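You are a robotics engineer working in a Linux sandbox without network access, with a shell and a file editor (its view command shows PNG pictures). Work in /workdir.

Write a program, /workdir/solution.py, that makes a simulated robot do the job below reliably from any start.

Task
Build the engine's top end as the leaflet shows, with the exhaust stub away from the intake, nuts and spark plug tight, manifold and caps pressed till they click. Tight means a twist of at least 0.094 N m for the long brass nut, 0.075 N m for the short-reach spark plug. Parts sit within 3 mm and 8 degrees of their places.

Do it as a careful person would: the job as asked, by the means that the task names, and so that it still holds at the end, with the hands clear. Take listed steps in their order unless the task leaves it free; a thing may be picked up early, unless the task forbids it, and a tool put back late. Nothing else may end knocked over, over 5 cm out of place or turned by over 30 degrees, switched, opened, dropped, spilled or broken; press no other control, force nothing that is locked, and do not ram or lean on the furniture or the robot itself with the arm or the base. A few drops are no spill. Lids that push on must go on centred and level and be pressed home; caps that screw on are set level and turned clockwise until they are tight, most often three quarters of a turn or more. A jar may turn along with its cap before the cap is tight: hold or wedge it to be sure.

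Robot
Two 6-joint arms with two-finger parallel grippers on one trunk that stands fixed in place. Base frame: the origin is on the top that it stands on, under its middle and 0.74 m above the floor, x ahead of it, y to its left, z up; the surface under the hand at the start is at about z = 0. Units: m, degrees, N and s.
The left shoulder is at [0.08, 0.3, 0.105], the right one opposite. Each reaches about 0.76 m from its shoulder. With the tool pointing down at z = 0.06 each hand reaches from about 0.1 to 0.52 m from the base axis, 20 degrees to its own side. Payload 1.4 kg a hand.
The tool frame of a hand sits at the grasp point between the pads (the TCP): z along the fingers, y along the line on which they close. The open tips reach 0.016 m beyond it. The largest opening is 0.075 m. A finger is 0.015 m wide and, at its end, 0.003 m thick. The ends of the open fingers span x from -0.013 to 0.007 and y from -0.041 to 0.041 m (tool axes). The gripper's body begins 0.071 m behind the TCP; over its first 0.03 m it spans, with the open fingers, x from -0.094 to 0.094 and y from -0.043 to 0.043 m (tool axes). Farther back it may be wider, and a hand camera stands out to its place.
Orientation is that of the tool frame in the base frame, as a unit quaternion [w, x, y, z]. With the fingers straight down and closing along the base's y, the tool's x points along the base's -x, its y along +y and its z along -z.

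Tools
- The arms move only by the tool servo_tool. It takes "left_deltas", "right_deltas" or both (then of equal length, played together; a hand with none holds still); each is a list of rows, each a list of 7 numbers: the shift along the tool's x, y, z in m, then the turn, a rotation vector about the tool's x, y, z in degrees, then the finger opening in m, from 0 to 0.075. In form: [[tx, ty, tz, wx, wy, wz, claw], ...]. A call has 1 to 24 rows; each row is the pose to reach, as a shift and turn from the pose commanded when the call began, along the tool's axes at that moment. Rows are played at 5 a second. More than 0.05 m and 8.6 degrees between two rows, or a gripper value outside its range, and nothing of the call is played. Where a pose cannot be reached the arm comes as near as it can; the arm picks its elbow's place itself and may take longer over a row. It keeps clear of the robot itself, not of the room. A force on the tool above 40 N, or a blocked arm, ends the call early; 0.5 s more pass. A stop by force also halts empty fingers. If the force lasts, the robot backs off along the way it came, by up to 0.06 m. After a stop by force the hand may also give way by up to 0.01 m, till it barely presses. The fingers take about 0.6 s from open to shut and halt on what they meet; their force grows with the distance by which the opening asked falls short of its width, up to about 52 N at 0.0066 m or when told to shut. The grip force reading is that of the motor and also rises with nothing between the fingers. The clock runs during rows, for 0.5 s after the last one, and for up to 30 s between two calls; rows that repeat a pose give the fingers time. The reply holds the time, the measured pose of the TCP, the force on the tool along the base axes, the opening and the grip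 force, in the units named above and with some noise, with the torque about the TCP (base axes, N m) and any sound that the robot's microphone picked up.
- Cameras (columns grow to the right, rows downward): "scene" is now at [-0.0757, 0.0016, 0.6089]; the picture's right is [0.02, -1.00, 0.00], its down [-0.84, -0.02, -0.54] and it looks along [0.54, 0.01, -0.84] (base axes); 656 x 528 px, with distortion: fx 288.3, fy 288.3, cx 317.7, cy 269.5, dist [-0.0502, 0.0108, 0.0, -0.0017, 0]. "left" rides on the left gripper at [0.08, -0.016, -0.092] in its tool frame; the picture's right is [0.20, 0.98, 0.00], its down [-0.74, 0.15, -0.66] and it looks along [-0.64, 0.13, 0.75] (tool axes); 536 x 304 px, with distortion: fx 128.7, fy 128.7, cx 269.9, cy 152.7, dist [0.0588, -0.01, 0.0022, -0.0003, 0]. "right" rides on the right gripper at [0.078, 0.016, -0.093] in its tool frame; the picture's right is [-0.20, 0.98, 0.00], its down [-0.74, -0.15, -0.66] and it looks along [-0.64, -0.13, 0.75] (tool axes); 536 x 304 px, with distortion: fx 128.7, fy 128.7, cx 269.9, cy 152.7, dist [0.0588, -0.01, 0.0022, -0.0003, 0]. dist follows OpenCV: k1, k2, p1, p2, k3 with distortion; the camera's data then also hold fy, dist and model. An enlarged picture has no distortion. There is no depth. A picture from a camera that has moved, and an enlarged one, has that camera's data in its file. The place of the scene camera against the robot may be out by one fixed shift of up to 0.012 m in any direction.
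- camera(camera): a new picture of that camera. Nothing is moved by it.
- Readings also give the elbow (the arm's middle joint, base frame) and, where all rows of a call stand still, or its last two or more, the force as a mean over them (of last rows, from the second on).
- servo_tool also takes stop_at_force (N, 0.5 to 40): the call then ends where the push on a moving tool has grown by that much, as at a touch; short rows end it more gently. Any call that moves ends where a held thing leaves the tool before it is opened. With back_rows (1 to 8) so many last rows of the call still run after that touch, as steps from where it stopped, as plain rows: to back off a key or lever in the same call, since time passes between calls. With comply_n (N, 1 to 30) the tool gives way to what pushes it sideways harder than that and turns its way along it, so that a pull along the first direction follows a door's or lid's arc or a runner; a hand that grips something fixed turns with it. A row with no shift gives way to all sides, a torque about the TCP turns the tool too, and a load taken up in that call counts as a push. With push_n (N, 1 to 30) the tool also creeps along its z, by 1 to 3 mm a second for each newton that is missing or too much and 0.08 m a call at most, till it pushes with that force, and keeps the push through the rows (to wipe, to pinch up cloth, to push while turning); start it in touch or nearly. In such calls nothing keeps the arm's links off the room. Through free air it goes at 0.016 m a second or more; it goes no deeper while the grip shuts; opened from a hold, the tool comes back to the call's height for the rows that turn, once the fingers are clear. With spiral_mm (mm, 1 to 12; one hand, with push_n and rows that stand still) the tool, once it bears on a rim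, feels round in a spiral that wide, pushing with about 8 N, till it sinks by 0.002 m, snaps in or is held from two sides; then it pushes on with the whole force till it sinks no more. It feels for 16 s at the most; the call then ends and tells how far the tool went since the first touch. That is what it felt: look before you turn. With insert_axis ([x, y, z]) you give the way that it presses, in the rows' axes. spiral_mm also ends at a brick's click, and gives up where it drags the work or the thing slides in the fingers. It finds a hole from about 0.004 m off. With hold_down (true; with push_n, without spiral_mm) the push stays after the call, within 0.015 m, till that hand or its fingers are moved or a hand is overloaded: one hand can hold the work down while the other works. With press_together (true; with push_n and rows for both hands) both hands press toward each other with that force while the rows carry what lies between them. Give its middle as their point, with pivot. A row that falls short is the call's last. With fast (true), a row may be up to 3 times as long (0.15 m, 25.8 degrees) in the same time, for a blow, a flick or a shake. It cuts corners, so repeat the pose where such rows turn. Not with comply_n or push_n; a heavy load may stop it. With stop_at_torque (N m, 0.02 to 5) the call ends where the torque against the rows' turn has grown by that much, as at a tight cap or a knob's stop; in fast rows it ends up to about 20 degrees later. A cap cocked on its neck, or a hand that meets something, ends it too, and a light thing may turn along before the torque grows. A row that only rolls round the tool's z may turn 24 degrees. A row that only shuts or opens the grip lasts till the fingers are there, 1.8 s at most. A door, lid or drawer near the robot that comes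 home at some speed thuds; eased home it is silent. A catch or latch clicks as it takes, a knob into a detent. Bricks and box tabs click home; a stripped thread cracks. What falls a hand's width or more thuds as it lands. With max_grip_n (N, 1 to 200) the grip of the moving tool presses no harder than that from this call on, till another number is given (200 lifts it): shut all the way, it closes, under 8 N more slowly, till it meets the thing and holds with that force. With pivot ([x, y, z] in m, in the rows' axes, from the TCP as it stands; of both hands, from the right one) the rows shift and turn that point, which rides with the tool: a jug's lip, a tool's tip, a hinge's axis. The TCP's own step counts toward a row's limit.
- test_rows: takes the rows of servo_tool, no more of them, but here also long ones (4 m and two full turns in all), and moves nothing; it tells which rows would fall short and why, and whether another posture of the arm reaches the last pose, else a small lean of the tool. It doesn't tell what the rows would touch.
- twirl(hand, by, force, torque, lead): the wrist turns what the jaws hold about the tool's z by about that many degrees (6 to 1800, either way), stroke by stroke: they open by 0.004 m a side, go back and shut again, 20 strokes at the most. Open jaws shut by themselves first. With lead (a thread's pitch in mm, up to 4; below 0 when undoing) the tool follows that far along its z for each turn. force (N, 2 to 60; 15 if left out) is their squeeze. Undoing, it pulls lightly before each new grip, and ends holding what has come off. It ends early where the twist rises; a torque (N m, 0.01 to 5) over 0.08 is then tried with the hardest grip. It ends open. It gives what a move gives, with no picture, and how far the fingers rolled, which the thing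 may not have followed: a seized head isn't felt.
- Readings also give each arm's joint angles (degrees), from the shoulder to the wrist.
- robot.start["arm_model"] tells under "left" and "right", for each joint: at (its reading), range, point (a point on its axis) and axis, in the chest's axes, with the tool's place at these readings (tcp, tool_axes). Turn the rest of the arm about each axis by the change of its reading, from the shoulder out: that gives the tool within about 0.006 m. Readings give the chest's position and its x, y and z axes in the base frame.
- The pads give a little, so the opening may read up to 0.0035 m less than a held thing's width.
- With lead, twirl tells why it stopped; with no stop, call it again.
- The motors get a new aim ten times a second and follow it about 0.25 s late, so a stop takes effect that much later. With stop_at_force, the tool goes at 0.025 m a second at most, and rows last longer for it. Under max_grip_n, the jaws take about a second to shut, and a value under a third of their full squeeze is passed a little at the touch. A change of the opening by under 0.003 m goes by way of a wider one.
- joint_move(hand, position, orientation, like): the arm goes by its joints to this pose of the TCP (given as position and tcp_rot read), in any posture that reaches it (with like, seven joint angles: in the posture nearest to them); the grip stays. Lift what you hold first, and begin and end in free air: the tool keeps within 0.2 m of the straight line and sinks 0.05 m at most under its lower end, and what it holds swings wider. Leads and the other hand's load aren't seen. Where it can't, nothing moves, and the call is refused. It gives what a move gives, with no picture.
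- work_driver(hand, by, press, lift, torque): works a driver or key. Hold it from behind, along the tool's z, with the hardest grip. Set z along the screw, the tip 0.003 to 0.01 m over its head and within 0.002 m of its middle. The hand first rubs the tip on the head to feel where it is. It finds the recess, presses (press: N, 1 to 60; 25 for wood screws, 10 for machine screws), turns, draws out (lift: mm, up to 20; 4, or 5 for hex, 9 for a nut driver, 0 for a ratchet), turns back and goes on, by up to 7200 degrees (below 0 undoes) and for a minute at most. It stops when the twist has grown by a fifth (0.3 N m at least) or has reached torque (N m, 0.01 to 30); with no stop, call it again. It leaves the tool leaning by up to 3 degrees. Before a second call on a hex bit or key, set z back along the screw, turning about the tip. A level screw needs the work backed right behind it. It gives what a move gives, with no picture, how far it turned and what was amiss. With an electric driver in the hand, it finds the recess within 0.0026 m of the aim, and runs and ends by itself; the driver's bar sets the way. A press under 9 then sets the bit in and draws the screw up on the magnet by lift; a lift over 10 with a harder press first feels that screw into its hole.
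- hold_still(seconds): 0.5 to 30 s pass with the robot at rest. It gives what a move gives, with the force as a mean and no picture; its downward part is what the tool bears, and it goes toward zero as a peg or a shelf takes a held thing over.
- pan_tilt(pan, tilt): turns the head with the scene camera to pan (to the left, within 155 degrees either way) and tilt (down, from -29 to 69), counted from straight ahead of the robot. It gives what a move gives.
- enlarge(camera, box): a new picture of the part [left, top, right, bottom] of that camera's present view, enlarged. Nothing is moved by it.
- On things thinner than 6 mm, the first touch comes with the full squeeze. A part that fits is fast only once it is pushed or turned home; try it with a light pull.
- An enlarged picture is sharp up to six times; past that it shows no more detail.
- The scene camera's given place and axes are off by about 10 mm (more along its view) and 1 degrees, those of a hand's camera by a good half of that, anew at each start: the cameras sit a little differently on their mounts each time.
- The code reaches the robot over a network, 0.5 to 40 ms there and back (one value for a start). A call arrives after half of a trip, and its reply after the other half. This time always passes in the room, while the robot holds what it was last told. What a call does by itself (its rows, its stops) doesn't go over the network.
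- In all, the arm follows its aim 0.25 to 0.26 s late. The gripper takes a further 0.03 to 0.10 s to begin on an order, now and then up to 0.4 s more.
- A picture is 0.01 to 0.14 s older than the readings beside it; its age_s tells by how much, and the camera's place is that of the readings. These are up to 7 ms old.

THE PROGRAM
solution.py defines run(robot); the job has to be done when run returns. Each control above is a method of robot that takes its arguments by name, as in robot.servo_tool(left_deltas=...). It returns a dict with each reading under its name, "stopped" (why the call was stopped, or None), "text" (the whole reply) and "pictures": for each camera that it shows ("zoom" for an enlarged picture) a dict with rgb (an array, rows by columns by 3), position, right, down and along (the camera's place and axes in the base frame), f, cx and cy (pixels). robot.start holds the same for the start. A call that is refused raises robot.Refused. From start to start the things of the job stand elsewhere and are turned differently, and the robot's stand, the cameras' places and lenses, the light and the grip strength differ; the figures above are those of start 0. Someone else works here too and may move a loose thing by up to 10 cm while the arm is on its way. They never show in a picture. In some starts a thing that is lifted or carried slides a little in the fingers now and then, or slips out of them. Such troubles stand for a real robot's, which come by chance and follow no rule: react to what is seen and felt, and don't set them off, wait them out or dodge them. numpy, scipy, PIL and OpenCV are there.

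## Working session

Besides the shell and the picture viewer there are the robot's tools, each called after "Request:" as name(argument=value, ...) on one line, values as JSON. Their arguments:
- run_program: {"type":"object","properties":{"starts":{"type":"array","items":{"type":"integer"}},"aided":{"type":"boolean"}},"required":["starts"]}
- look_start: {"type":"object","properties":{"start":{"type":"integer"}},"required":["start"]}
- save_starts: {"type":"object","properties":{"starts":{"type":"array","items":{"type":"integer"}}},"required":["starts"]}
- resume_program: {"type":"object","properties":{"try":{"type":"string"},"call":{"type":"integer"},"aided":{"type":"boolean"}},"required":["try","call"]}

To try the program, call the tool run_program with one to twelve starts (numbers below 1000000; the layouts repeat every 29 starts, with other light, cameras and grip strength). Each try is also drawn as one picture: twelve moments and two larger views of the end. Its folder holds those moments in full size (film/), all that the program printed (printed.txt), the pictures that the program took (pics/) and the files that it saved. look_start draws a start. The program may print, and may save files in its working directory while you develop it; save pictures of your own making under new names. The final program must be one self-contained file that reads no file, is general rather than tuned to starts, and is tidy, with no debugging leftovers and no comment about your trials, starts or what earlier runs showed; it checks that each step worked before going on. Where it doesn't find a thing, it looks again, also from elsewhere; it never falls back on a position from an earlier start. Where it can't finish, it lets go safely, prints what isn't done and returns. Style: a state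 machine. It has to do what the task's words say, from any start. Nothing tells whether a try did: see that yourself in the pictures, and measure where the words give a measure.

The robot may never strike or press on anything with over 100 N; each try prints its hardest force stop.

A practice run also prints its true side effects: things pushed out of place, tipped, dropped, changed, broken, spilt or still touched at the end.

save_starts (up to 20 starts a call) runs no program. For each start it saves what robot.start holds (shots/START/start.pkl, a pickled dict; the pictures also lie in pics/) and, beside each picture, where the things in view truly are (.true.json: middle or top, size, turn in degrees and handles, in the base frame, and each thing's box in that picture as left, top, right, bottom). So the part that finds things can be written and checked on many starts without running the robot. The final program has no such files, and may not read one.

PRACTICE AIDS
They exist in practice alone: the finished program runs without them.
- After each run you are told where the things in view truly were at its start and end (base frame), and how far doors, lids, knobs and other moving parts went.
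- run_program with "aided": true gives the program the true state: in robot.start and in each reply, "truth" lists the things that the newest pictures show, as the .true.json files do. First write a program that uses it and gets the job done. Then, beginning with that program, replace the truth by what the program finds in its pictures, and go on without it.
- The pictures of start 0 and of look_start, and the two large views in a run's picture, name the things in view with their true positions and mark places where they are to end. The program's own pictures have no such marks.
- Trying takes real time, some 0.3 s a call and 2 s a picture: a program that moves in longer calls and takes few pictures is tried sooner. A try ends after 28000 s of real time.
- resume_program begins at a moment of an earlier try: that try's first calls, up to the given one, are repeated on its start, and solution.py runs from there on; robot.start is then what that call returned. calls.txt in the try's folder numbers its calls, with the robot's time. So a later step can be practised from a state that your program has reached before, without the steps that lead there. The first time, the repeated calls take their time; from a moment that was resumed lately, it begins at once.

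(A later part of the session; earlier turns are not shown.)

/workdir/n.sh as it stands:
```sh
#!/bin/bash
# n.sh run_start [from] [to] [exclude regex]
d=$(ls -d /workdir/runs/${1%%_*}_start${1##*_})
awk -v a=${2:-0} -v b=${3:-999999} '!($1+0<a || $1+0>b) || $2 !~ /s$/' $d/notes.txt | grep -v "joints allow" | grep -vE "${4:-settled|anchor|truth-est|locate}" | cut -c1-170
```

Request:
run_program(starts=[0,1,2,6,8,3,9,12], aided=true)

```text
start 0: the program ran to its end; ended at 747 s after 569 calls; force stops 1, the hardest at 48 N; side effects: none; picture: runs/013_start0/film.png
truly, at the start (base frame, m): hollow dowel middle [0.487, -0.166, 0.01], turned 64.0 degrees; hollow dowel middle [0.28, -0.385, 0.019], turned -111.0 degrees; green base gasket middle [0.269, 0.19, 0.018], turned -86.0 degrees; finned cylinder middle [0.425, 0.123, 0.028], turned 174.0 degrees; copper head gasket middle [0.258, 0.29, 0.018], turned -90.0 degrees; cylinder head middle [0.393, 0.413, 0.012], turned -84.0 degrees; thick head washer middle [0.333, 0.321, 0.014], turned -89.0 degrees; thick head washer middle [0.344, 0.258, 0.019], turned -90.0 degrees; thick head washer middle [0.345, 0.211, 0.019], turned -90.0 degrees; thick head washer middle [0.329, 0.158, 0.011], turned -91.0 degrees; reed valve middle [0.305, -0.263, 0.027], turned 134.0 degrees; long brass nut middle [0.428, -0.113, 0.009], turned -100.0 degrees; long brass nut middle [0.352, -0.438, 0.009], turned -122.0 degrees; long brass nut middle [0.521, -0.385, 0.009], turned -32.0 degrees; long brass nut middle [0.357, -0.056, 0.017], turned 15.0 degrees; short-reach spark plug middle [0.446, -0.077, 0.034], turned 176.0 degrees
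truly, at the end (base frame, m): green base gasket middle [0.31, 0.004, 0.085], turned -90.0 degrees; finned cylinder middle [0.311, 0.012, 0.113], turned -90.0 degrees; copper head gasket middle [0.309, 0.005, 0.142], turned -90.0 degrees; cylinder head middle [0.31, 0.005, 0.154], turned 89.0 degrees; thick head washer middle [0.333, 0.321, 0.014], turned -89.0 degrees; thick head washer middle [0.29, 0.031, 0.168], turned -70.0 degrees; thick head washer middle [0.33, -0.021, 0.168], turned -114.0 degrees; thick head washer middle [0.33, 0.03, 0.168], turned -99.0 degrees; reed valve middle [0.305, -0.263, 0.027], turned 134.0 degrees; long brass nut middle [0.428, -0.113, 0.009], turned -100.0 degrees; long brass nut middle [0.352, -0.438, 0.009], turned -122.0 degrees; long brass nut middle [0.521, -0.385, 0.009], turned -32.0 degrees; short-reach spark plug middle [0.446, -0.077, 0.034], turned 176.0 degrees; orange suppressor cap middle [0.246, -0.224, 0.031], turned -111.0 degrees; intake manifold middle [0.422, -0.205, 0.017], turned -92.0 degrees; red dust cap middle [0.176, -0.345, 0.006], turned 82.0 degrees
Not done (there is no way to grip the part): washer, nut

start 1: the program ran to its end; ended at 427 s after 355 calls; force stops 0; side effects: none; picture: runs/013_start1/film.png
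truly, at the start (base frame, m): hollow dowel middle [0.097, -0.169, 0.01], turned -7.0 degrees; hollow dowel middle [0.155, -0.052, 0.01], turned 164.0 degrees; green base gasket middle [0.207, 0.28, 0.018], turned -90.0 degrees; finned cylinder middle [0.374, -0.008, 0.028], turned 57.0 degrees; copper head gasket middle [0.236, 0.379, 0.017], turned -98.0 degrees; cylinder head middle [0.388, 0.195, 0.012], turned 138.0 degrees; thick head washer middle [0.295, 0.407, 0.019], turned -90.0 degrees; thick head washer middle [0.295, 0.359, 0.019], turned -90.0 degrees; thick head washer middle [0.295, 0.311, 0.019], turned -90.0 degrees; thick head washer middle [0.264, 0.302, 0.011], turned -85.0 degrees; reed valve middle [0.4, -0.125, 0.018], turned -4.0 degrees; long brass nut middle [0.285, -0.358, 0.009], turned -129.0 degrees; long brass nut middle [0.074, -0.029, 0.009], turned -171.0 degrees; long brass nut middle [0.211, -0.177, 0.018], turned -31.0 degrees; long brass nut middle [0.28, -0.138, 0.018], turned 103.0 degrees; short-reach spark plug middle [0.223, -0.121, 0.043], turned 155.0 degrees
truly, at the end (base frame, m): green base gasket middle [0.259, 0.106, 0.085], turned -90.0 degrees; finned cylinder middle [0.26, 0.113, 0.113], turned -90.0 degrees; copper head gasket middle [0.236, 0.379, 0.017], turned -98.0 degrees; cylinder head middle [0.388, 0.195, 0.012], turned 138.0 degrees; thick head washer middle [0.295, 0.407, 0.019], turned -90.0 degrees; thick head washer middle [0.295, 0.359, 0.019], turned -90.0 degrees; thick head washer middle [0.295, 0.311, 0.019], turned -90.0 degrees; thick head washer middle [0.264, 0.302, 0.011], turned -85.0 degrees; reed valve middle [0.4, -0.125, 0.018], turned -4.0 degrees; long brass nut middle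 [0.285, -0.358, 0.009], turned -129.0 degrees; long brass nut middle [0.074, -0.029, 0.009], turned -171.0 degrees; long brass nut middle [0.211, -0.177, 0.018], turned -31.0 degrees; long brass nut middle [0.28, -0.138, 0.018], turned 103.0 degrees; short-reach spark plug middle [0.223, -0.121, 0.043], turned 155.0 degrees; orange suppressor cap middle [0.246, -0.239, 0.031], turned -118.0 degrees; intake manifold middle [0.347, -0.37, 0.017], turned 2.0 degrees
Not done (there is no way to grip the part): head gasket, head, washer, washer, washer, washer, nut

start 2: the program ran to its end; ended at 343 s after 244 calls; force stops 0; side effects: none; picture: runs/013_start2/film.png
truly, at the start (base frame, m): hollow dowel middle [0.363, 0.007, 0.01], turned 9.0 degrees; hollow dowel middle [0.408, 0.037, 0.01], turned -56.0 degrees; green base gasket middle [0.219, 0.285, 0.018], turned -96.0 degrees; finned cylinder middle [0.406, 0.289, 0.028], turned 43.0 degrees; copper head gasket middle [0.235, 0.387, 0.018], turned -94.0 degrees; cylinder head middle [0.397, 0.118, 0.012], turned 7.0 degrees; thick head washer middle [0.295, 0.407, 0.019], turned -90.0 degrees; thick head washer middle [0.295, 0.359, 0.019], turned -90.0 degrees; thick head washer middle [0.295, 0.311, 0.019], turned -90.0 degrees; thick head washer middle [0.283, 0.264, 0.014], turned -88.0 degrees; reed valve middle [0.098, 0.099, 0.018], turned 89.0 degrees; long brass nut middle [0.23, -0.194, 0.018], turned -145.0 degrees; long brass nut middle [0.118, -0.197, 0.009], turned -84.0 degrees; long brass nut middle [0.31, -0.146, 0.018], turned 55.0 degrees; long brass nut middle [0.185, -0.036, 0.009], turned 138.0 degrees; short-reach spark plug middle [0.206, -0.103,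 0.043], turned 54.0 degrees
truly, at the end (base frame, m): hollow dowel middle [0.28, 0.079, 0.089], turned 4.0 degrees; hollow dowel middle [0.24, 0.131, 0.089], turned -52.0 degrees; green base gasket middle [0.26, 0.105, 0.085], turned -90.0 degrees; finned cylinder middle [0.26, 0.112, 0.113], turned -89.0 degrees; copper head gasket middle [0.259, 0.105, 0.142], turned 90.0 degrees; cylinder head middle [0.398, 0.118, 0.012], turned 7.0 degrees; thick head washer middle [0.295, 0.407, 0.019], turned -90.0 degrees; thick head washer middle [0.295, 0.359, 0.019], turned -90.0 degrees; thick head washer middle [0.295, 0.311, 0.019], turned -90.0 degrees; thick head washer middle [0.283, 0.264, 0.014], turned -88.0 degrees; reed valve middle [0.098, 0.099, 0.018], turned 89.0 degrees; long brass nut middle [0.23, -0.194, 0.018], turned -145.0 degrees; long brass nut middle [0.118, -0.197, 0.009], turned -84.0 degrees; long brass nut middle [0.31, -0.146, 0.018], turned 55.0 degrees; long brass nut middle [0.185, -0.036, 0.009], turned 138.0 degrees; short-reach spark plug middle [0.206, -0.103, 0.043], turned 54.0 degrees
While stopping: no clear way
Not done (no clear way): head, washer, washer, washer, washer, nut

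start 6: the program ran to its end; ended at 724 s after 559 calls; force stops 3, the hardest at 54 N; side effects: none; picture: runs/013_start6/film.png
truly, at the start (base frame, m): hollow dowel middle [0.342, -0.332, 0.019], turned -151.0 degrees; hollow dowel middle [0.321, -0.36, 0.019], turned -40.0 degrees; green base gasket middle [0.287, 0.134, 0.018], turned -89.0 degrees; finned cylinder middle [0.461, -0.183, 0.028], turned 94.0 degrees; copper head gasket middle [0.258, 0.24, 0.018], turned -90.0 degrees; cylinder head middle [0.536, 0.256, 0.012], turned 29.0 degrees; thick head washer middle [0.345, 0.257, 0.019], turned -90.0 degrees; thick head washer middle [0.328, 0.223, 0.011], turned -89.0 degrees; thick head washer middle [0.345, 0.145, 0.019], turned -91.0 degrees; thick head washer middle [0.345, 0.115, 0.019], turned -89.0 degrees; reed valve middle [0.514, -0.316, 0.018], turned 86.0 degrees; long brass nut middle [0.135, -0.07, 0.009], turned 160.0 degrees; long brass nut middle [0.196, -0.12, 0.009], turned 23.0 degrees; long brass nut middle [0.193, -0.028, 0.009], turned 2.0 degrees; short-reach spark plug middle [0.435, -0.329, 0.034], turned -160.0 degrees; orange suppressor cap middle [0.35, -0.206, 0.022], turned 175.0 degrees
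truly, at the end (base frame, m): green base gasket middle [0.31, -0.046, 0.085], turned -90.0 degrees; finned cylinder middle [0.311, -0.038, 0.113], turned -90.0 degrees; copper head gasket middle [0.31, -0.045, 0.142], turned -91.0 degrees; cylinder head middle [0.31, -0.045, 0.154], turned -90.0 degrees; thick head washer middle [0.33, -0.019, 0.168], turned -134.0 degrees; thick head washer middle [0.29, -0.071, 0.168], turned -151.0 degrees; thick head washer middle [0.29, -0.02, 0.168], turned -138.0 degrees; thick head washer middle [0.33, -0.071, 0.168], turned -96.0 degrees; reed valve middle [0.514, -0.316, 0.018], turned 86.0 degrees; long brass nut middle [0.33, -0.071, 0.179], turned -49.0 degrees; long brass nut middle [0.196, -0.12, 0.009], turned 23.0 degrees; long brass nut middle [0.168, -0.413, 0.009], turned -37.0 degrees; long brass nut middle [0.193, -0.028, 0.009], turned 2.0 degrees; short-reach spark plug middle [0.435, -0.329, 0.034], turned -160.0 degrees; orange suppressor cap middle [0.35, -0.206, 0.022], turned 175.0 degrees; intake manifold middle [0.427, -0.03, 0.017], turned 122.0 degrees

start 8: the program ran to its end; ended at 227 s after 167 calls; force stops 0; side effects: none; picture: runs/013_start8/film.png
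truly, at the start (base frame, m): hollow dowel middle [0.498, -0.169, 0.01], turned 168.0 degrees; hollow dowel middle [0.294, -0.332, 0.019], turned -117.0 degrees; green base gasket middle [0.257, 0.137, 0.018], turned -92.0 degrees; finned cylinder middle [0.44, 0.123, 0.028], turned 163.0 degrees; copper head gasket middle [0.258, 0.24, 0.018], turned -90.0 degrees; cylinder head middle [0.09, 0.13, 0.012], turned -120.0 degrees; thick head washer middle [0.331, 0.268, 0.011], turned -86.0 degrees; thick head washer middle [0.33, 0.198, 0.011], turned -84.0 degrees; thick head washer middle [0.311, 0.15, 0.011], turned -87.0 degrees; thick head washer middle [0.345, 0.113, 0.019], turned -90.0 degrees; reed valve middle [0.268, -0.486, 0.018], turned -77.0 degrees; long brass nut middle [0.408, -0.064, 0.009], turned 30.0 degrees; long brass nut middle [0.629, -0.369, 0.009], turned 75.0 degrees; long brass nut middle [0.449, -0.307, 0.009], turned 19.0 degrees; long brass nut middle [0.22, -0.16, 0.009], turned 141.0 degrees; short-reach spark plug middle [0.488, -0.341, 0.034], turned -173.0 degrees
truly, at the end (base frame, m): hollow dowel middle [0.498, -0.169, 0.01], turned 168.0 degrees; hollow dowel middle [0.33, -0.071, 0.089], turned -146.0 degrees; green base gasket middle [0.257, 0.137, 0.018], turned -92.0 degrees; finned cylinder middle [0.44, 0.123, 0.028], turned 163.0 degrees; copper head gasket middle [0.258, 0.24, 0.018], turned -90.0 degrees; cylinder head middle [0.09, 0.13, 0.012], turned -120.0 degrees; thick head washer middle [0.331, 0.268, 0.011], turned -86.0 degrees; thick head washer middle [0.33, 0.198, 0.011], turned -84.0 degrees; thick head washer middle [0.311, 0.15, 0.011], turned -87.0 degrees; thick head washer middle [0.345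, 0.113, 0.019], turned -90.0 degrees; reed valve middle [0.268, -0.486, 0.018], turned -77.0 degrees; long brass nut middle [0.408, -0.064, 0.009], turned 30.0 degrees; long brass nut middle [0.629, -0.369, 0.009], turned 75.0 degrees; long brass nut middle [0.449, -0.307, 0.009], turned 19.0 degrees; long brass nut middle [0.22, -0.16, 0.009], turned 141.0 degrees; short-reach spark plug middle [0.488, -0.341, 0.034], turned -173.0 degrees
Not done (the part isn't home): dowel, dowel, base gasket, cylinder, head gasket, head, washer, washer, washer, washer, nut

start 3: the program ran to its end; ended at 954 s after 398 calls; force stops 0; side effects: none; picture: runs/013_start3/film.png
truly, at the start (base frame, m): hollow dowel middle [0.42, -0.215, 0.01], turned -136.0 degrees; hollow dowel middle [0.335, -0.146, 0.019], turned 105.0 degrees; green base gasket middle [0.257, 0.28, 0.018], turned -90.0 degrees; finned cylinder middle [0.437, 0.494, 0.028], turned 109.0 degrees; copper head gasket middle [0.258, 0.39, 0.018], turned -90.0 degrees; cylinder head middle [0.421, 0.178, 0.012], turned 53.0 degrees; thick head washer middle [0.346, 0.407, 0.019], turned -91.0 degrees; thick head washer middle [0.315, 0.36, 0.011], turned -91.0 degrees; thick head washer middle [0.316, 0.327, 0.011], turned -89.0 degrees; thick head washer middle [0.33, 0.289, 0.011], turned -88.0 degrees; reed valve middle [0.23, -0.053, 0.011], turned -179.0 degrees; long brass nut middle [0.464, -0.26, 0.009], turned -158.0 degrees; long brass nut middle [0.091, -0.158, 0.009], turned 13.0 degrees; long brass nut middle [0.184, 0.187, 0.009], turned -110.0 degrees; short-reach spark plug middle [0.412, -0.081, 0.034], turned -69.0 degrees; orange suppressor cap middle [0.087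, -0.079, 0.022], turned 60.0 degrees
truly, at the end (base frame, m): hollow dowel middle [0.33, 0.079, 0.089], turned -49.0 degrees; hollow dowel middle [0.29, 0.131, 0.089], turned -7.0 degrees; green base gasket middle [0.31, 0.104, 0.085], turned -90.0 degrees; finned cylinder middle [0.437, 0.494, 0.028], turned 109.0 degrees; copper head gasket middle [0.258, 0.39, 0.018], turned -90.0 degrees; cylinder head middle [0.421, 0.178, 0.012], turned 53.0 degrees; thick head washer middle [0.346, 0.407, 0.019], turned -91.0 degrees; thick head washer middle [0.315, 0.36, 0.011], turned -91.0 degrees; thick head washer middle [0.316, 0.327, 0.011], turned -89.0 degrees; thick head washer middle [0.33, 0.289, 0.011], turned -88.0 degrees; reed valve middle [0.23, -0.053, 0.011], turned -179.0 degrees; long brass nut middle [0.464, -0.26, 0.009], turned -158.0 degrees; long brass nut middle [0.091, -0.158, 0.009], turned 13.0 degrees; long brass nut middle [0.184, 0.187, 0.009], turned -110.0 degrees; short-reach spark plug middle [0.412, -0.081, 0.034], turned -69.0 degrees; orange suppressor cap middle [0.087, -0.079, 0.022], turned 60.0 degrees
^^^^^^^^^^^^
  File "solution.py", line 50, in snapshot
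    if time.time() - DEV.wall > DEV.limit or os.path.exists('/workdir/STOP'): raise TimeoutError('dev limit')
                                                                              ^^^^^^^^^^^^^^^^^^^^^^^^^^^^^^^
TimeoutError: dev limit

start 9: the program ran to its end; ended at 933 s after 439 calls; force stops 0; side effects: none; picture: runs/013_start9/film.png
truly, at the start (base frame, m): hollow dowel middle [0.357, -0.296, 0.019], turned 29.0 degrees; hollow dowel middle [0.4, 0.063, 0.01], turned -35.0 degrees; green base gasket middle [0.261, 0.232, 0.018], turned -88.0 degrees; finned cylinder middle [0.442, 0.199, 0.028], turned 68.0 degrees; copper head gasket middle [0.281, 0.329, 0.018], turned -95.0 degrees; cylinder head middle [0.509, 0.342, 0.012], turned -12.0 degrees; thick head washer middle [0.345, 0.354, 0.019], turned -91.0 degrees; thick head washer middle [0.345, 0.309, 0.019], turned -90.0 degrees; thick head washer middle [0.345, 0.267, 0.019], turned -92.0 degrees; thick head washer middle [0.333, 0.235, 0.014], turned -88.0 degrees; reed valve middle [0.364, -0.224, 0.027], turned -161.0 degrees; long brass nut middle [0.114, -0.238, 0.009], turned -138.0 degrees; long brass nut middle [0.496, -0.235, 0.009], turned 6.0 degrees; long brass nut middle [0.49, -0.346, 0.009], turned -37.0 degrees; long brass nut middle [0.123, -0.057, 0.009], turned -11.0 degrees; short-reach spark plug middle [0.054, -0.207, 0.048], turned 14.0 degrees
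truly, at the end (base frame, m): hollow dowel middle [0.357, -0.296, 0.019], turned 29.0 degrees; hollow dowel middle [0.33, 0.029, 0.089], turned -46.0 degrees; green base gasket middle [0.261, 0.232, 0.018], turned -88.0 degrees; finned cylinder middle [0.442, 0.199, 0.028], turned 68.0 degrees; copper head gasket middle [0.281, 0.329, 0.018], turned -95.0 degrees; cylinder head middle [0.509, 0.342, 0.012], turned -12.0 degrees; thick head washer middle [0.345, 0.354, 0.019], turned -91.0 degrees; thick head washer middle [0.345, 0.309, 0.019], turned -90.0 degrees; thick head washer middle [0.345, 0.267, 0.019], turned -92.0 degrees; thick head washer middle [0.333, 0.235, 0.014], turned -88.0 degrees; reed valve middle [0.364, -0.224, 0.027], turned -161.0 degrees; long brass nut middle [0.114, -0.238, 0.009], turned -138.0 degrees; long brass nut middle [0.496, -0.235, 0.009], turned 6.0 degrees; long brass nut middle [0.49, -0.346, 0.009], turned -37.0 degrees; long brass nut middle [0.123, -0.057, 0.009], turned -11.0 degrees; short-reach spark plug middle [0.059, -0.211, 0.048], turned 6.0 degrees
^^^^^^^^^^^^
  File "solution.py", line 50, in snapshot
    if time.time() - DEV.wall > DEV.limit or os.path.exists('/workdir/STOP'): raise TimeoutError('dev limit')
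                                                                              ^^^^^^^^^^^^^^^^^^^^^^^^^^^^^^^
TimeoutError: dev limit

start 12: the program ran to its end; ended at 642 s after 470 calls; force stops 0; side effects: te plug cap is still touched; picture: runs/013_start12/film.png
truly, at the start (base frame, m): hollow dowel middle [0.244, -0.181, 0.019], turned 146.0 degrees; hollow dowel middle [0.409, -0.199, 0.004], turned -96.0 degrees; green base gasket middle [0.26, 0.236, 0.018], turned -89.0 degrees; finned cylinder middle [0.458, 0.22, 0.028], turned -72.0 degrees; copper head gasket middle [0.274, 0.333, 0.018], turned -94.0 degrees; cylinder head middle [0.269, 0.484, 0.012], turned -102.0 degrees; thick head washer middle [0.346, 0.362, 0.019], turned -91.0 degrees; thick head washer middle [0.345, 0.309, 0.019], turned -90.0 degrees; thick head washer middle [0.316, 0.251, 0.011], turned -86.0 degrees; thick head washer middle [0.345, 0.213, 0.019], turned -90.0 degrees; reed valve middle [0.071, -0.096, 0.018], turned 14.0 degrees; long brass nut middle [0.501, -0.014, 0.009], turned 133.0 degrees; long brass nut middle [0.421, -0.026, 0.009], turned -72.0 degrees; long brass nut middle [0.399, 0.07, 0.009], turned -72.0 degrees; long brass nut middle [0.13, 0.01, 0.009], turned -114.0 degrees; short-reach spark plug middle [0.335, -0.26, 0.043], turned 43.0 degrees
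truly, at the end (base frame, m): green base gasket middle [0.311, 0.055, 0.085], turned -90.0 degrees; finned cylinder middle [0.311, 0.062, 0.113], turned -90.0 degrees; copper head gasket middle [0.31, 0.055, 0.142], turned 90.0 degrees; cylinder head middle [0.31, 0.054, 0.155], turned 90.0 degrees; thick head washer middle [0.346, 0.362, 0.019], turned -91.0 degrees; thick head washer middle [0.345, 0.309, 0.019], turned -90.0 degrees; thick head washer middle [0.316, 0.251, 0.011], turned -86.0 degrees; thick head washer middle [0.345, 0.213, 0.019], turned -90.0 degrees; reed valve middle [0.071, -0.096, 0.018], turned 14.0 degrees; long brass nut middle [0.501, -0.014, 0.009], turned 133.0 degrees; long brass nut middle [0.421, -0.026, 0.009], turned -72.0 degrees; long brass nut middle [0.399, 0.07, 0.009], turned -72.0 degrees; long brass nut middle [0.13, 0.01, 0.009], turned -114.0 degrees; short-reach spark plug middle [0.31, 0.054, 0.189], turned 170.0 degrees; orange suppressor cap middle [0.309, 0.054, 0.206], turned -118.0 degrees; red dust cap middle [0.476, -0.358, 0.006], turned 125.0 degrees
^^^^^^^^^^^^
  File "solution.py", line 50, in snapshot
    if time.time() - DEV.wall > DEV.limit or os.path.exists('/workdir/STOP'): raise TimeoutError('dev limit')
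                                                                              ^^^^^^^^^^^^^^^^^^^^^^^^^^^^^^^
TimeoutError: dev limit
```

```bash
cd /workdir; grep -n "FITTED" runs/013_start6/notes.txt | cut -d: -f2 | tr '\n' ';'; X="settled|anchor|locate|== (SEARCH|ALIGN|LAY|RELEASE|CHECK|CHOOSE|APPROACH|TAKE|OFFER|SLIDE)|looked|lower 0"; n=$(grep FITTED runs/013_start6/notes.txt | sed -n 10p | cut -d' ' -f1); ./n.sh 013_6 $n 9999 "$X" | cut -c1-150
```

```text
71 95s FITTED dowel;100 130s FITTED dowel;142 187s FITTED base gasket;174 231s FITTED cylinder;200 260s FITTED head gasket;224 288s FITTED head;266 348s FITTED washer;318 413s FITTED washer;369 476s FITTED washer;394 505s FITTED washer;557 717s FITTED nut;394 505s check washer 0.63 [0.67 0.63 0.58] [0.42 -0.03 0.59 -2.21 -1.52 -0.01] home 0.63
394 505s    truth-est [-0.54 0.48 -0.09] z [166.0 169.0] tilt 0 yaw -151.00
394 505s FITTED washer
394 505s plan 1.51 right 0 -20 27 False [-175.6 -24.8 9.01] None
397 514s refind nut 0.81 [0.32 -0.27 -0.00] z -0.01 tilt 0.15 [-0.78 0.24 0.75] 1.00
397 514s    truth-est [0.09 0.48 -0.01] z [0.00 18.0] tilt 0 yaw 160.00
397 514s plan 1.51 right 0 -20 27 False [-175.3 -25.0 9.01] None
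403 521s closed 12.30 [0.75 0.04 -0.53 0.01 0.11 0.08]
404 522s placing 1.17 45.00 0 (56, 64)
411 529s inspect 0.69 [0.62 0.72 0.74] [0.21 0.03 0.20 0.05 -0.53 -0.25]
411 529s    truth-est [-0.16 0.64 0.29] z [185.0 203.0] tilt 1 yaw 136.00
411 529s placing 1.15 45.00 0 (56, 64)
414 532s == SCREW nut
415 533s on [-2.37 -0.85 8.91] lag 0.20 dq [0.37 -0.36 -0.31 -0.31 0.03 0.34] w 12.30 M 0.00
416 535s back [-1.40 -1.18 8.39] lag 0.03 dq [0.47 -0.93 0.64 -0.87 -0.14 0.39] w 12.60 M -0.05
417 539s stroke 0 [0.23 0.24 5.55] lag 0.20 dq [0.18 -0.52 0.65 -1.20 0.48 -0.06] w 12.60 M 0.02
418 540s pull [0.79 0.20 6.08] lag 0.08 dq [0.20 1.26 0.99 0.69 0.30 0.10] w 12.60 M -0.03
419 540s push [0.84 -0.06 4.99] lag -0.04 dq [0.25 -0.21 0.26 -0.60 -0.21 0.33] w 12.60 M 0.03
424 544s check nut 0.72 [0.64 0.78] [0.53 0.11 5.87 0.65 -0.63 -6.15] home 0.47
424 544s    truth-est [-0.60 0.48 0.13] z [175.0 193.0] tilt 0 yaw 71.00
426 547s regrip [0.05 2.26 8.79] lag 0.50 dq [0.55 -0.24 0.59 -0.64 -0.25 0.14] w 12.30 M -0.03
427 551s stroke 1 [2.95 -0.74 8.12] lag 0.25 dq [0.13 -0.77 0.59 -1.52 -0.13 -0.27] w 12.30 M 0.11
432 554s check nut 0.71 [0.48 0.81] [0.77 0.62 4.77 0.05 0.36 -3.63] home 0.47
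432 554s    truth-est [-0.99 -0.12 1.23] z [175.0 193.0] tilt 0 yaw -49.00
434 558s regrip [-0.13 1.39 7.57] lag 0.18 dq [0.51 -0.27 0.62 -0.54 -0.17 0.39] w 12.30 M -0.02
435 562s stroke 2 [2.22 -0.29 6.81] lag 0.35 dq [0.11 -0.55 0.29 -1.22 0.12 -0.35] w 12.30 M 0.07
440 565s check nut 0.69 [0.50 0.80] [0.98 0.54 4.35 -0.27 0.24 -4.66] home 0.47
440 565s    truth-est [-1.18 -0.09 0.64] z [174.0 192.0] tilt 0 yaw -169.00
442 568s regrip [0.01 1.78 6.83] lag 0.38 dq [0.45 -0.39 0.88 -0.77 -0.07 0.18] w 12.30 M 0.00
443 572s stroke 3 [2.23 -0.11 6.46] lag -0.28 dq [0.31 -0.97 0.77 -1.59 -0.27 0.45] w 12.30 M 0.07
448 576s check nut 0.67 [0.60 0.72] [1.00 0.29 4.63 0.74 -1.00 -7.72] home 0.35
448 576s    truth-est [-1.00 0.31 0.36] z [174.0 192.0] tilt 0 yaw 70.00
450 579s regrip [-0.21 2.17 7.43] lag 0.41 dq [0.52 -0.58 1.00 -0.98 -0.20 0.15] w 12.30 M 0.00
451 583s stroke 4 [2.48 -0.33 6.76] lag 0.03 dq [0.14 -0.56 0.33 -1.25 0.08 -0.02] w 12.30 M 0.08
456 586s check nut 0.67 [0.46 0.79] [1.28 0.73 3.46 -0.16 0.23 54.9] home 0.36
456 586s    truth-est [-1.46 -0.27 1.53] z [174.0 192.0] tilt 0 yaw -49.00
458 590s regrip [-0.19 1.68 6.61] lag 0.30 dq [0.46 -0.18 0.45 -0.39 -0.03 0.28] w 12.30 M -0.02
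459 594s stroke 5 [2.25 -0.19 6.01] lag 0.03 dq [0.24 -0.69 0.44 -1.35 -0.12 0.07] w 12.30 M 0.08
464 598s check nut 0.68 [0.48 0.79] [1.41 0.91 3.01 -0.21 0.05 55.3] home 0.37
464 598s    truth-est [-1.56 -0.44 0.98] z [173.0 191.0] tilt 0 yaw -169.00
466 601s regrip [-0.03 2.00 5.68] lag 0.37 dq [0.50 -0.36 0.76 -0.78 -0.22 0.17] w 12.30 M -0.01
467 605s stroke 6 [2.21 0.12 4.74] lag -0.19 dq [0.33 -0.77 0.60 -1.44 -0.14 0.37] w 12.30 M 0.08
472 608s check nut 0.65 [0.46 0.78] [1.58 1.15 2.60 -0.39 0.22 55.0] home 0.34
472 608s    truth-est [-1.74 -0.72 1.40] z [173.0 191.0] tilt 0 yaw 71.00
474 612s regrip [-0.94 2.63 5.01] lag 0.48 dq [0.71 -0.48 0.97 -0.94 -0.15 0.21] w 12.30 M 0.01
475 616s stroke 7 [2.37 -0.44 4.37] lag 0.09 dq [0.27 -0.70 0.44 -1.32 -0.18 0.03] w 12.30 M 0.08
480 619s check nut 0.64 [0.49 0.75] [1.74 1.01 2.11 -0.26 0.08 55.2] home 0.39
480 619s    truth-est [-1.89 -0.56 1.89] z [173.0 191.0] tilt 0 yaw -49.00
482 622s regrip [-0.29 1.89 4.98] lag 0.39 dq [0.60 -0.53 0.95 -0.89 -0.21 0.26] w 12.30 M 0.02
483 626s stroke 8 [2.58 -0.72 4.31] lag 0.02 dq [0.11 -0.69 0.47 -1.32 -0.17 -0.04] w 12.30 M 0.09
488 630s check nut 0.67 [0.50 0.79] [1.82 1.16 1.51 -0.44 0.47 55.5] home 0.41
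488 630s    truth-est [-2.01 -0.75 1.49] z [172.0 190.0] tilt 0 yaw -168.00
490 633s regrip [-0.21 1.71 3.05] lag 0.37 dq [0.44 -0.33 1.01 -0.84 -0.06 0.12] w 12.30 M 0.03
491 637s stroke 9 [3.33 -0.99 2.66] lag 0.06 dq [-0.02 -0.79 0.53 -1.52 0.02 -0.18] w 12.30 M 0.08
496 640s check nut 0.66 [0.24 0.83] [-0.22 -0.31 3.08 0.21 -0.03 -3.77] home 0.42
496 640s    truth-est [0.07 0.84 -0.09] z [172.0 190.0] tilt 0 yaw 71.00
498 644s regrip [-0.09 1.96 5.45] lag 0.35 dq [0.52 -0.53 0.95 -0.94 -0.26 0.26] w 12.30 M -0.06
499 647s stroke 10 [2.27 -0.32 5.18] lag 0.03 dq [0.18 -0.50 0.20 -1.14 0.06 0.02] w 12.30 M 0.06
504 651s check nut 0.69 [0.59 0.78] [1.95 1.34 0.76 -0.37 0.10 55.0] home 0.43
504 651s    truth-est [-2.09 -0.90 2.23] z [172.0 190.0] tilt 0 yaw -49.00
506 654s regrip [0.03 1.64 3.09] lag 0.36 dq [0.49 -0.25 0.70 -0.64 -0.18 0.19] w 12.30 M -0.01
507 658s stroke 11 [1.91 -0.13 2.27] lag 0.26 dq [0.14 -0.66 0.41 -1.31 0.20 -0.22] w 12.30 M 0.06
512 661s check nut 0.69 [0.58 0.77] [2.03 1.26 0.58 -0.45 0.07 55.3] home 0.43
512 661s    truth-est [-2.16 -0.82 1.41] z [171.0 189.0] tilt 0 yaw -168.00
514 665s regrip [0.12 1.25 3.41] lag 0.35 dq [0.47 -0.39 0.77 -0.70 -0.21 0.11] w 12.30 M 0.00
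515 668s stroke 12 [1.95 -0.30 2.65] lag 0.14 dq [0.27 -0.74 0.52 -1.36 -0.11 -0.01] w 12.30 M 0.10
520 672s check nut 0.65 [0.50 0.75] [2.15 1.33 0.25 -0.24 -0.37 54.7] home 0.64
520 672s    truth-est [-2.23 -0.84 1.74] z [171.0 189.0] tilt 0 yaw 71.00
522 675s regrip [-0.40 1.66 2.88] lag 0.35 dq [0.43 -0.29 0.68 -0.58 -0.09 0.20] w 12.30 M 0.01
523 679s stroke 13 [1.76 0.11 1.96] lag 0.28 dq [0.25 -0.54 0.27 -1.19 0.17 -0.18] w 12.30 M 0.04
528 682s check nut 0.65 [0.47 0.77] [2.09 1.33 -0.06 -0.24 -0.31 54.5] home 0.64
528 682s    truth-est [-2.18 -0.84 2.05] z [171.0 189.0] tilt 0 yaw -49.00
530 686s regrip [-0.17 1.85 2.53] lag 0.31 dq [0.45 -0.20 0.59 -0.53 -0.01 0.23] w 12.30 M -0.07
531 690s stroke 14 [2.85 -0.18 1.82] lag -0.08 dq [0.27 -0.53 0.25 -1.27 -0.31 0.19] w 12.30 M 0.08
536 693s check nut 0.66 [0.46 0.76] [2.23 1.37 -0.37 -0.31 -0.57 54.2] home 0.61
536 693s    truth-est [-2.28 -0.87 1.37] z [170.0 188.0] tilt 0 yaw -170.00
538 696s regrip [-0.37 1.85 1.87] lag 0.30 dq [0.55 -0.19 0.63 -0.60 -0.31 0.30] w 12.30 M 0.02
539 700s stroke 15 [2.04 -0.26 1.54] lag -0.21 dq [0.35 -0.66 0.31 -1.14 -0.23 0.41] w 12.30 M 0.07
544 704s check nut 0.61 [0.22 0.79] [0.32 0.08 0.49 -0.49 0.31 -4.10] home 0.60
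544 704s    truth-est [-0.52 0.34 0.50] z [170.0 188.0] tilt 0 yaw 71.00
546 707s regrip [-0.20 2.62 2.73] lag 0.38 dq [0.63 -0.56 1.08 -1.12 -0.21 0.28] w 12.30 M -0.03
547 711s stroke 16 [3.09 -0.42 2.23] lag -0.21 dq [0.21 -0.47 0.18 -1.18 -0.31 0.26] w 12.30 M 0.07
552 714s check nut 0.62 [0.23 0.82] [0.03 -0.23 0.55 -0.32 0.34 -4.00] home 0.62
552 714s    truth-est [-0.23 0.69 0.44] z [170.0 188.0] tilt 0 yaw -49.00
552 714s released [-1.25 1.89 3.38 -0.39 0.18 0.17]
557 717s check nut 0.70 [0.77 0.30 0.86] [-0.06 -0.13 -0.04 -0.18 0.23 -4.54] home 0.70
557 717s    truth-est [-0.12 0.61 0.49] z [170.0 188.0] tilt 0 yaw -49.00
557 717s FITTED nut
557 717s == FINISH 
```

```bash
cd /workdir; cat > v.sh <<'EOF'
#!/bin/bash
# v.sh run_start from to  (from may be Fn = after n-th FITTED)
d=/workdir/runs/${1%%_*}_start${1##*_}; a=${2:-0}; b=${3:-99999}
[[ $a == F* ]] && a=$(( $(grep FITTED $d/notes.txt | sed -n ${a#F}p | cut -d' ' -f1) + 1 ))
[[ $b == F* ]] && b=$(grep FITTED $d/notes.txt | sed -n ${b#F}p | cut -d' ' -f1)
/workdir/n.sh $1 $a ${b:-99999} "settled|anchor|locate|== (SEARCH|ALIGN|LAY|RELEASE|CHECK|CHOOSE|APPROACH|TAKE|OFFER|SLIDE|RECOVER)|looked|lower 0|^ |^$|^Trace${4:+|$4}" | sed 's/ [0-9]*s / /; s/   truth-est/  T/' | cut -c1-140 | uniq
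EOF
chmod +x v.sh; ./v.sh 013_12 F6 999 "regrip|check spark" | cut -c1-120
```

```text
251 refind spark plug 0.47 [-0.48 0.05 -0.42] z 8.48 tilt 0.65 [0.29 -0.19 -0.19] 1.00
251   T [-0.80 1.40 0.45] z [9.00 77.0] tilt 0 yaw 43.00
251 plan 3.06 right 240 -30 35 False [25.6 -316.0 42.5] None
255 closed 19.80 [-0.44 0.17 0.82 0.27 -0.04 -0.01]
256 placing 2.11 180.00 0 (48, 56)
263 inspect 0.38 [0.36 0.33 0.41] [-0.42 -0.47 -0.07 -28.8 -1.62 -52.8]
263   T [-0.26 0.64 -0.69] z [172.0 240.0] tilt 0 yaw 149.00
263 placing 2.35 -120.00 0 (40, 56)
265 == SCREW spark plug
266 on [-1.77 -1.74 9.51] lag -0.00 dq [-0.05 -0.88 -0.68 -0.72 -0.07 -0.13] w 19.40 M -0.01
267 back [-0.10 0.12 4.10] lag -1.36 dq [-0.15 -0.56 0.17 -1.53 -0.29 1.25] w 22.30 M -0.31
268 stroke 0 [1.00 -0.38 3.58] lag -0.02 dq [-0.23 -0.74 -0.78 -0.72 -0.19 -0.30] w 22.00 M 0.08
269 pull [2.28 0.35 7.16] lag -0.12 dq [-0.21 0.85 0.56 1.22 0.58 -0.23] w 22.00 M 0.06
270 push [0.68 -0.83 4.23] lag -0.06 dq [-0.23 -0.65 -0.28 -0.45 -0.39 -0.21] w 22.00 M -0.04
275   T [-0.50 0.25 -1.02] z [159.0 227.0] tilt 0 yaw 83.00
278 stroke 1 [1.34 0.30 5.88] lag -0.27 dq [-0.24 -1.14 0.08 -1.46 -0.15 -0.03] w 21.20 M 0.12
283   T [-0.28 0.61 -0.66] z [159.0 227.0] tilt 0 yaw -17.00
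286 stroke 2 [1.38 0.38 4.61] lag -0.11 dq [-0.17 -0.71 -0.55 -1.01 -0.28 -0.18] w 23.00 M 0.05
291   T [0.68 0.46 -0.28] z [159.0 227.0] tilt 0 yaw -113.00
294 stroke 3 [1.69 0.25 4.61] lag 0.02 dq [-0.31 -0.77 -0.69 -1.00 -0.08 -0.39] w 20.20 M 0.12
299   T [0.57 1.44 -0.99] z [158.0 226.0] tilt 0 yaw 154.00
302 stroke 4 [0.85 0.33 4.70] lag -0.10 dq [-0.29 -0.65 -0.87 -0.71 0.08 -0.23] w 23.00 M 0.07
307   T [-0.09 0.80 -0.66] z [158.0 226.0] tilt 0 yaw 57.00
310 stroke 5 [1.70 0.32 5.21] lag -0.23 dq [-0.22 -0.74 -0.57 -0.98 -0.30 -0.09] w 20.50 M 0.11
315   T [0.66 1.61 -0.29] z [158.0 226.0] tilt 0 yaw -27.00
318 stroke 6 [1.36 0.49 3.83] lag -0.21 dq [-0.39 -0.45 -1.15 -0.61 0.20 -0.15] w 23.00 M 0.09
323   T [0.00 0.51 -0.89] z [157.0 225.0] tilt 0 yaw -124.00
326 stroke 7 [3.66 -0.01 3.69] lag 0.08 dq [-0.35 -0.95 -0.24 -1.52 -0.61 -0.61] w 20.90 M 0.08
331   T [0.80 1.42 -0.63] z [157.0 225.0] tilt 0 yaw 148.00
334 stroke 8 [2.06 0.61 4.30] lag -0.40 dq [-0.36 -0.49 -1.01 -0.76 -0.12 -0.00] w 22.30 M 0.12
339   T [0.78 1.41 -0.29] z [157.0 225.0] tilt 0 yaw 51.00
342 stroke 9 [1.14 0.75 4.05] lag 0.08 dq [-0.25 -0.35 -1.28 -0.56 0.03 -0.39] w 22.30 M 0.15
347   T [0.31 1.43 -0.58] z [156.0 224.0] tilt 0 yaw -42.00
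350 stroke 10 [1.28 0.36 2.75] lag 0.01 dq [-0.19 -1.03 -0.08 -1.37 -0.24 -0.29] w 20.50 M 0.12
355   T [0.72 1.29 -0.43] z [156.0 224.0] tilt 0 yaw -141.00
358 stroke 11 [1.89 0.43 2.48] lag 0.21 dq [-0.28 -1.02 -0.20 -1.42 -0.38 -0.56] w 23.00 M 0.06
363   T [0.65 1.52 -0.08] z [156.0 224.0] tilt 0 yaw 122.00
366 stroke 12 [0.95 0.35 2.08] lag 0.14 dq [-0.22 -1.04 -0.15 -1.33 -0.02 -0.44] w 20.20 M 0.12
371   T [0.54 1.45 -0.93] z [155.0 223.0] tilt 0 yaw 34.00
374 stroke 13 [1.35 0.75 1.97] lag -0.23 dq [-0.31 -0.50 -0.97 -0.76 0.06 -0.09] w 23.00 M 0.13
379   T [0.44 1.27 -0.65] z [155.0 223.0] tilt 0 yaw -62.00
382 stroke 14 [1.54 0.49 1.13] lag 0.16 dq [-0.23 -0.85 -0.36 -1.20 -0.37 -0.49] w 20.20 M 0.06
387   T [-0.14 0.94 -0.10] z [155.0 223.0] tilt 0 yaw -147.00
390 stroke 15 [0.99 -0.40 -0.29] lag 1.25 dq [-0.29 -0.51 -0.72 -0.93 0.22 -1.69] w 22.00 M 0.30
395   T [0.35 1.00 -0.19] z [155.0 223.0] tilt 0 yaw 169.00
398 stroke 16 [-1.77 -1.61 -2.36] lag 1.17 dq [-0.17 -0.66 -0.35 -0.61 0.42 -1.41] w 22.30 M 0.15
403   T [0.07 1.32 -0.07] z [155.0 223.0] tilt 0 yaw 170.00
406 stroke 17 [1.29 -0.42 0.55] lag 0.71 dq [-0.24 0.11 -1.77 -0.09 -0.09 -1.12] w 22.30 M 0.19
411   T [0.14 1.47 0.04] z [155.0 223.0] tilt 0 yaw 170.00
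414 stroke 18 [1.12 -0.31 0.72] lag 1.34 dq [-0.31 -0.24 -1.24 -0.61 0.27 -1.83] w 22.00 M 0.27
419   T [0.21 0.72 0.03] z [155.0 223.0] tilt 0 yaw 169.00
422 stroke 19 [0.34 -0.40 0.45] lag 1.04 dq [-0.11 -0.72 -0.43 -1.03 -0.06 -1.34] w 22.00 M 0.24
427   T [0.27 0.49 -0.10] z [155.0 223.0] tilt 0 yaw 169.00
427 released [-0.51 4.04 2.47 0.46 -0.44 0.13]
432   T [0.09 0.82 0.04] z [155.0 223.0] tilt 0 yaw 170.00
432 FITTED spark plug
432 plan 2.26 right 345 -35 34 False [-64.7 -343.0 30.6] None
434 refind suppressor cap 0.83 [0.18 0.12 -0.26] z 8.78 tilt 0.08 [-0.10 0.46 0.63] 1.00
434 plan 2.27 right 345 -35 34 False [-64.6 -342.9 30.3] None
438 closed 18.70 [0.41 -0.36 -0.56 0.04 0.07 -0.38]
439 placing 1.04 75.00 0 (0, 0)
444 inspect 0.59 [0.67 0.68 0.40] [0.15 0.88 -0.76 -0.25 -0.02 0.14]
444 placing 1.04 75.00 0 (0, 0)
447 == PRESS suppressor cap
448 press 6 0 [-3.36 -5.40 26.2 -2.31 1.92 -0.16]
449 press 6 0 [-3.64 -4.70 24.8 -0.74 0.73 -0.05]
450 press 10 0 [-4.74 -4.66 23.7 -0.91 0.75 -0.05]
451 press 4 3 [-3.67 -3.92 25.6 -0.41 0.45 0.06]
452 press 10 0 [-4.18 -4.04 24.6 -0.67 0.82 0.12]
453 press 14 1 [-5.41 -5.36 22.8 -0.88 1.09 -0.20]
454 press 19 0 [-6.59 -5.80 20.0 -1.12 1.39 0.15]
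456 placing 1.04 75.00 0 (0, 0)
459 inspect 0.59 [0.68 0.67 0.45] [0.05 -0.30 -0.24 0.01 -0.22 -0.07]
459 placing 1.03 75.00 0 (0, 0)
462 == PRESS suppressor cap
463 press 6 0 [-3.73 -4.87 26.1 -2.38 1.91 -0.01]
464 press 6 0 [-3.69 -4.65 24.8 -0.56 0.67 -0.01]
465 press 10 0 [-4.60 -4.64 23.5 -0.64 0.68 0.08]
466 press 4 3 [-3.32 -3.62 25.5 -0.22 0.40 -0.15]
467 press 10 0 [-3.80 -3.81 24.4 -0.44 0.65 0.08]
468 press 14 1 [-4.76 -4.68 -3.81 -3.87 3.35 0.02]
469 !! {'heard': 'snap'}
469 press 14 1 [-4.47 -3.75 -6.91 -0.68 1.03 0.11]
470 Traceback (most recent call last):
TimeoutError: dev limit
```

```bash
cd /workdir; ./v.sh 013_8 34 120 "placing|found" | head -40; echo ------; ./v.sh 013_6 F6 F10 "placing|plan" | head -90
```

```text
42 plan 1.26 right 315 20 23.70 False [-16.2 -287.2 18.5] None
44 refind dowel 0.56 [1.95 0.14 0.13] z 9.08 tilt 0.09 [-0.53 -0.11 -0.15] 1.00
44   T [-2.28 0.47 0.65] z [9.00 28.0] tilt 0 yaw -117.00
44 plan 1.30 right 315 20 23.70 False [-14.2 -287.0 18.6] None
49 closed 8.10 [0.47 0.87 -1.45 0.12 -0.05 -0.09]
57 inspect 0.49 [0.56 0.43 0.49] [3.25 -0.04 -3.30 -0.33 -0.70 -0.09]
57   T [-0.55 1.18 0.29] z [187.0 206.0] tilt 0 yaw -127.00
60 peck [0.67 0.16 97.9 0.13 -0.42 0.01] sunk 0.58
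61 stir [0.30 -2.27 91.7 -0.01 0.36 -0.18] sunk 6.82
68 released [-0.03 -1.81 9.49 0.22 0.24 0.18]
73 check dowel 0.48 [0.32 0.00 0.56] [0.08 0.28 3.37 1.29 -0.88 -0.11] home 0.46
73   T [-0.32 0.33 -3.18] z [79.0 98.0] tilt 0 yaw -127.00
73 == REGRIP dowel
75 released [-0.72 -2.82 8.21 0.19 0.21 0.15]
80 check dowel 0.50 [0.31 0.00 0.62] [0.03 0.29 3.35 0.74 -0.15 0.19] home 0.47
80   T [-0.41 0.21 -3.17] z [79.0 98.0] tilt 0 yaw -130.00
80 == REGRIP dowel
83 released [-0.48 -3.55 5.59 -0.06 0.34 0.01]
88 check dowel 0.50 [0.31 0.00 0.61] [0.02 0.26 3.35 0.47 0.17 0.51] home 0.48
88   T [-0.46 0.20 -3.17] z [79.0 98.0] tilt 0 yaw -134.00
88 == REGRIP dowel
90 released [-0.25 -2.75 7.07 0.28 -0.22 -0.01]
95 check dowel 0.50 [0.36 0.00 0.58] [0.10 0.33 3.25 1.40 -0.86 0.07] home 0.44
95   T [-0.37 0.26 -3.08] z [79.0 98.0] tilt 0 yaw -138.00
95 == REGRIP dowel
97 released [-0.22 -2.49 7.03 0.28 -0.04 0.18]
102 check dowel 0.49 [0.35 0.00 0.58] [0.08 0.34 3.31 1.35 -1.13 -0.05] home 0.47
102   T [-0.31 0.25 -3.13] z [79.0 98.0] tilt 0 yaw -139.00
102 == REGRIP dowel
104 released [-0.03 -3.10 8.01 0.18 -0.28 0.16]
109 check dowel 0.48 [0.34 0.00 0.56] [0.09 0.33 3.25 1.55 -0.95 -0.04] home 0.44
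109   T [-0.34 0.28 -3.07] z [79.0 98.0] tilt 0 yaw -139.00
109 == REGRIP dowel
111 released [-0.64 -3.69 7.52 -0.02 0.14 -0.03]
116 check dowel 0.53 [0.29 0.00 0.66] [0.05 0.15 3.20 0.92 -0.81 0.10] home 0.50
116   T [-0.32 0.36 -3.02] z [79.0 98.0] tilt 0 yaw -141.00
116 == REGRIP dowel
118 released [-0.20 -3.30 6.86 0.04 -0.04 -0.16]
------
226 refind washer 0.62 [-0.09 -0.40 0.18] z 17.16 tilt 0.09 [-0.05 -0.16 -0.17] 1.00
226   T [-0.40 0.84 0.38] z [17.0 20.0] tilt 0 yaw -89.00
231 closed 17.80 [-3.49 5.41 -5.73 1.97 0.57 -1.18]
232 == SET_DOWN washer
233 !! {'stopped': 'stopped in row 3 (left hand): the force on the tool passed its limit at 54 N (the readings are from after the stop); the
234 SETBACK stopped in row 3 (left hand): the force on the tool passed its limit at 54 N (the readings are from after the stop); the command
235 == SET_DOWN washer
243 refind washer 0.73 [3.25 -0.16 -8.90] z 0.08 tilt 0.07 [0.47 -0.22 -0.26] 1.00
243   T [-1.82 0.29 0.46] z [0.00 3.00] tilt 0 yaw -104.00
245 refind washer 0.70 [-2.15 -0.66 0.07] z 0.14 tilt 0.16 [0.10 -0.17 -0.20] 1.00
245   T [0.33 0.95 0.39] z [0.00 3.00] tilt 0 yaw -104.00
249 closed 12.90 [-0.40 -1.06 -0.31 -0.54 0.20 0.05]
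257 inspect 0.57 [0.37 0.60 0.63] [-0.39 0.19 -1.40 0.83 0.25 -0.21]
257   T [0.37 0.59 0.14] z [188.0 192.0] tilt 3 yaw -111.00
260 peck [0.50 -0.76 6.21 -0.78 0.10 -0.25] sunk 5.79
261 released [0.39 -1.01 1.88 -0.52 -0.04 -0.11]
266 check washer 0.60 [0.56 0.61 0.64] [-0.30 -0.15 0.54 1.01 1.78 -0.07] home 0.60
266   T [0.07 0.88 -0.02] z [166.0 169.0] tilt 0 yaw -96.00
266 FITTED washer
269 refind washer 0.58 [0.15 -0.22 0.20] z 17.19 tilt 0.08 [-0.07 -0.15 -0.17] 1.00
269   T [-0.52 0.16 0.32] z [17.0 20.0] tilt 0 yaw -91.00
274 closed 17.50 [-3.43 3.84 -5.62 1.50 0.54 -1.82]
276 !! {'stopped': 'stopped in row 3 (left hand): the force on the tool passed its limit at 47 N (the readings are from after the stop); the
277 SETBACK stopped in row 3 (left hand): the force on the tool passed its limit at 47 N (the readings are from after the stop); the command
285 inspect 0.53 [0.41 0.43 0.56] [1.65 0.06 1.46 -0.21 -16.6 0.05]
285   T [0.03 0.52 0.05] z [181.0 189.0] tilt 16 yaw -69.00
285 == SET_DOWN washer
293 refind washer 0.79 [1.93 -1.35 -6.80] z 0.11 tilt 0.04 [-0.14 -0.18 -0.21] 1.00
293   T [-0.31 0.74 0.41] z [0.00 3.00] tilt 0 yaw -104.00
300 closed 13.60 [0.39 -0.39 -0.66 -0.79 0.08 -0.15]
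308 inspect 0.60 [0.58 0.60 0.57] [1.33 0.15 0.06 -0.00 -0.24 0.01]
308   T [0.10 0.30 0.01] z [186.0 190.0] tilt 0 yaw -138.00
312 peck [-0.23 -0.98 5.52 -0.94 0.36 0.01] sunk 6.48
313 released [-0.27 -1.12 1.22 -0.85 0.29 0.02]
318 check washer 0.65 [0.69 0.53 0.68] [-0.04 -0.55 0.59 1.29 -0.06 -0.03] home 0.65
318   T [-0.17 0.20 -0.06] z [166.0 169.0] tilt 0 yaw -138.00
318 FITTED washer
321 refind washer 0.62 [0.37 -0.69 0.13] z 17.11 tilt 0.10 [-0.02 -0.13 -0.17] 1.00
321   T [-0.62 0.30 0.39] z [17.0 20.0] tilt 0 yaw -90.00
326 closed 17.10 [-3.13 2.47 -5.53 0.64 0.66 -2.25]
328 !! {'stopped': 'stopped in row 3 (left hand): the force on the tool passed its limit at 49 N (the readings are from after the stop); the
329 SETBACK stopped in row 3 (left hand): the force on the tool passed its limit at 49 N (the readings are from after the stop); the command
337 inspect 0.49 [0.45 0.36 0.55] [0.75 0.07 2.24 -0.18 -19.0 0.03]
337   T [0.34 0.85 0.16] z [182.0 191.0] tilt 18 yaw -69.00
337 == SET_DOWN washer
345 refind washer 0.73 [1.26 -1.70 -6.01] z 0.19 tilt 0.06 [-0.23 -0.15 -0.18] 1.00
345   T [-0.98 1.26 0.31] z [0.00 3.00] tilt 0 yaw -103.00
351 closed 13.60 [-1.50 -1.81 -0.34 -0.53 0.18 0.08]
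359 inspect 0.63 [0.49 0.66 0.65] [1.01 0.13 -0.01 -0.10 -0.98 0.03]
359   T [-0.60 0.11 0.14] z [182.0 186.0] tilt 1 yaw -134.00
363 peck [-0.21 0.23 4.49 -0.28 0.35 0.21] sunk 7.51
364 released [-0.02 0.24 -0.52 -0.35 0.37 0.20]
369 check washer 0.59 [0.57 0.55 0.63] [-0.06 0.53 0.39 1.59 0.29 0.01] home 0.59
369   T [-0.10 0.06 0.10] z [166.0 169.0] tilt 0 yaw -134.00
369 FITTED washer
372 refind washer 0.41 [0.57 -0.14 0.09] z 9.07 tilt 0.13 [-0.10 -0.08 -0.10] 1.00
372   T [-0.72 -0.55 0.42] z [9.00 12.0] tilt 0 yaw -89.00
376 closed 13.60 [-3.20 0.32 0.46 -0.01 0.68 0.08]
384 inspect 0.57 [0.44 0.70 0.54] [1.16 -0.04 -1.18 -0.12 0.93 0.04]
384   T [0.44 -0.29 -0.28] z [187.0 190.0] tilt 0 yaw -151.00
388 peck [-0.63 0.45 7.10 0.31 0.07 0.13] sunk 4.90
389 released [-0.85 0.40 0.83 0.30 0.03 0.08]
394 check washer 0.63 [0.67 0.63 0.58] [0.42 -0.03 0.59 -2.21 -1.52 -0.01] home 0.63
394   T [-0.54 0.48 -0.09] z [166.0 169.0] tilt 0 yaw -151.00
394 FITTED washer
```

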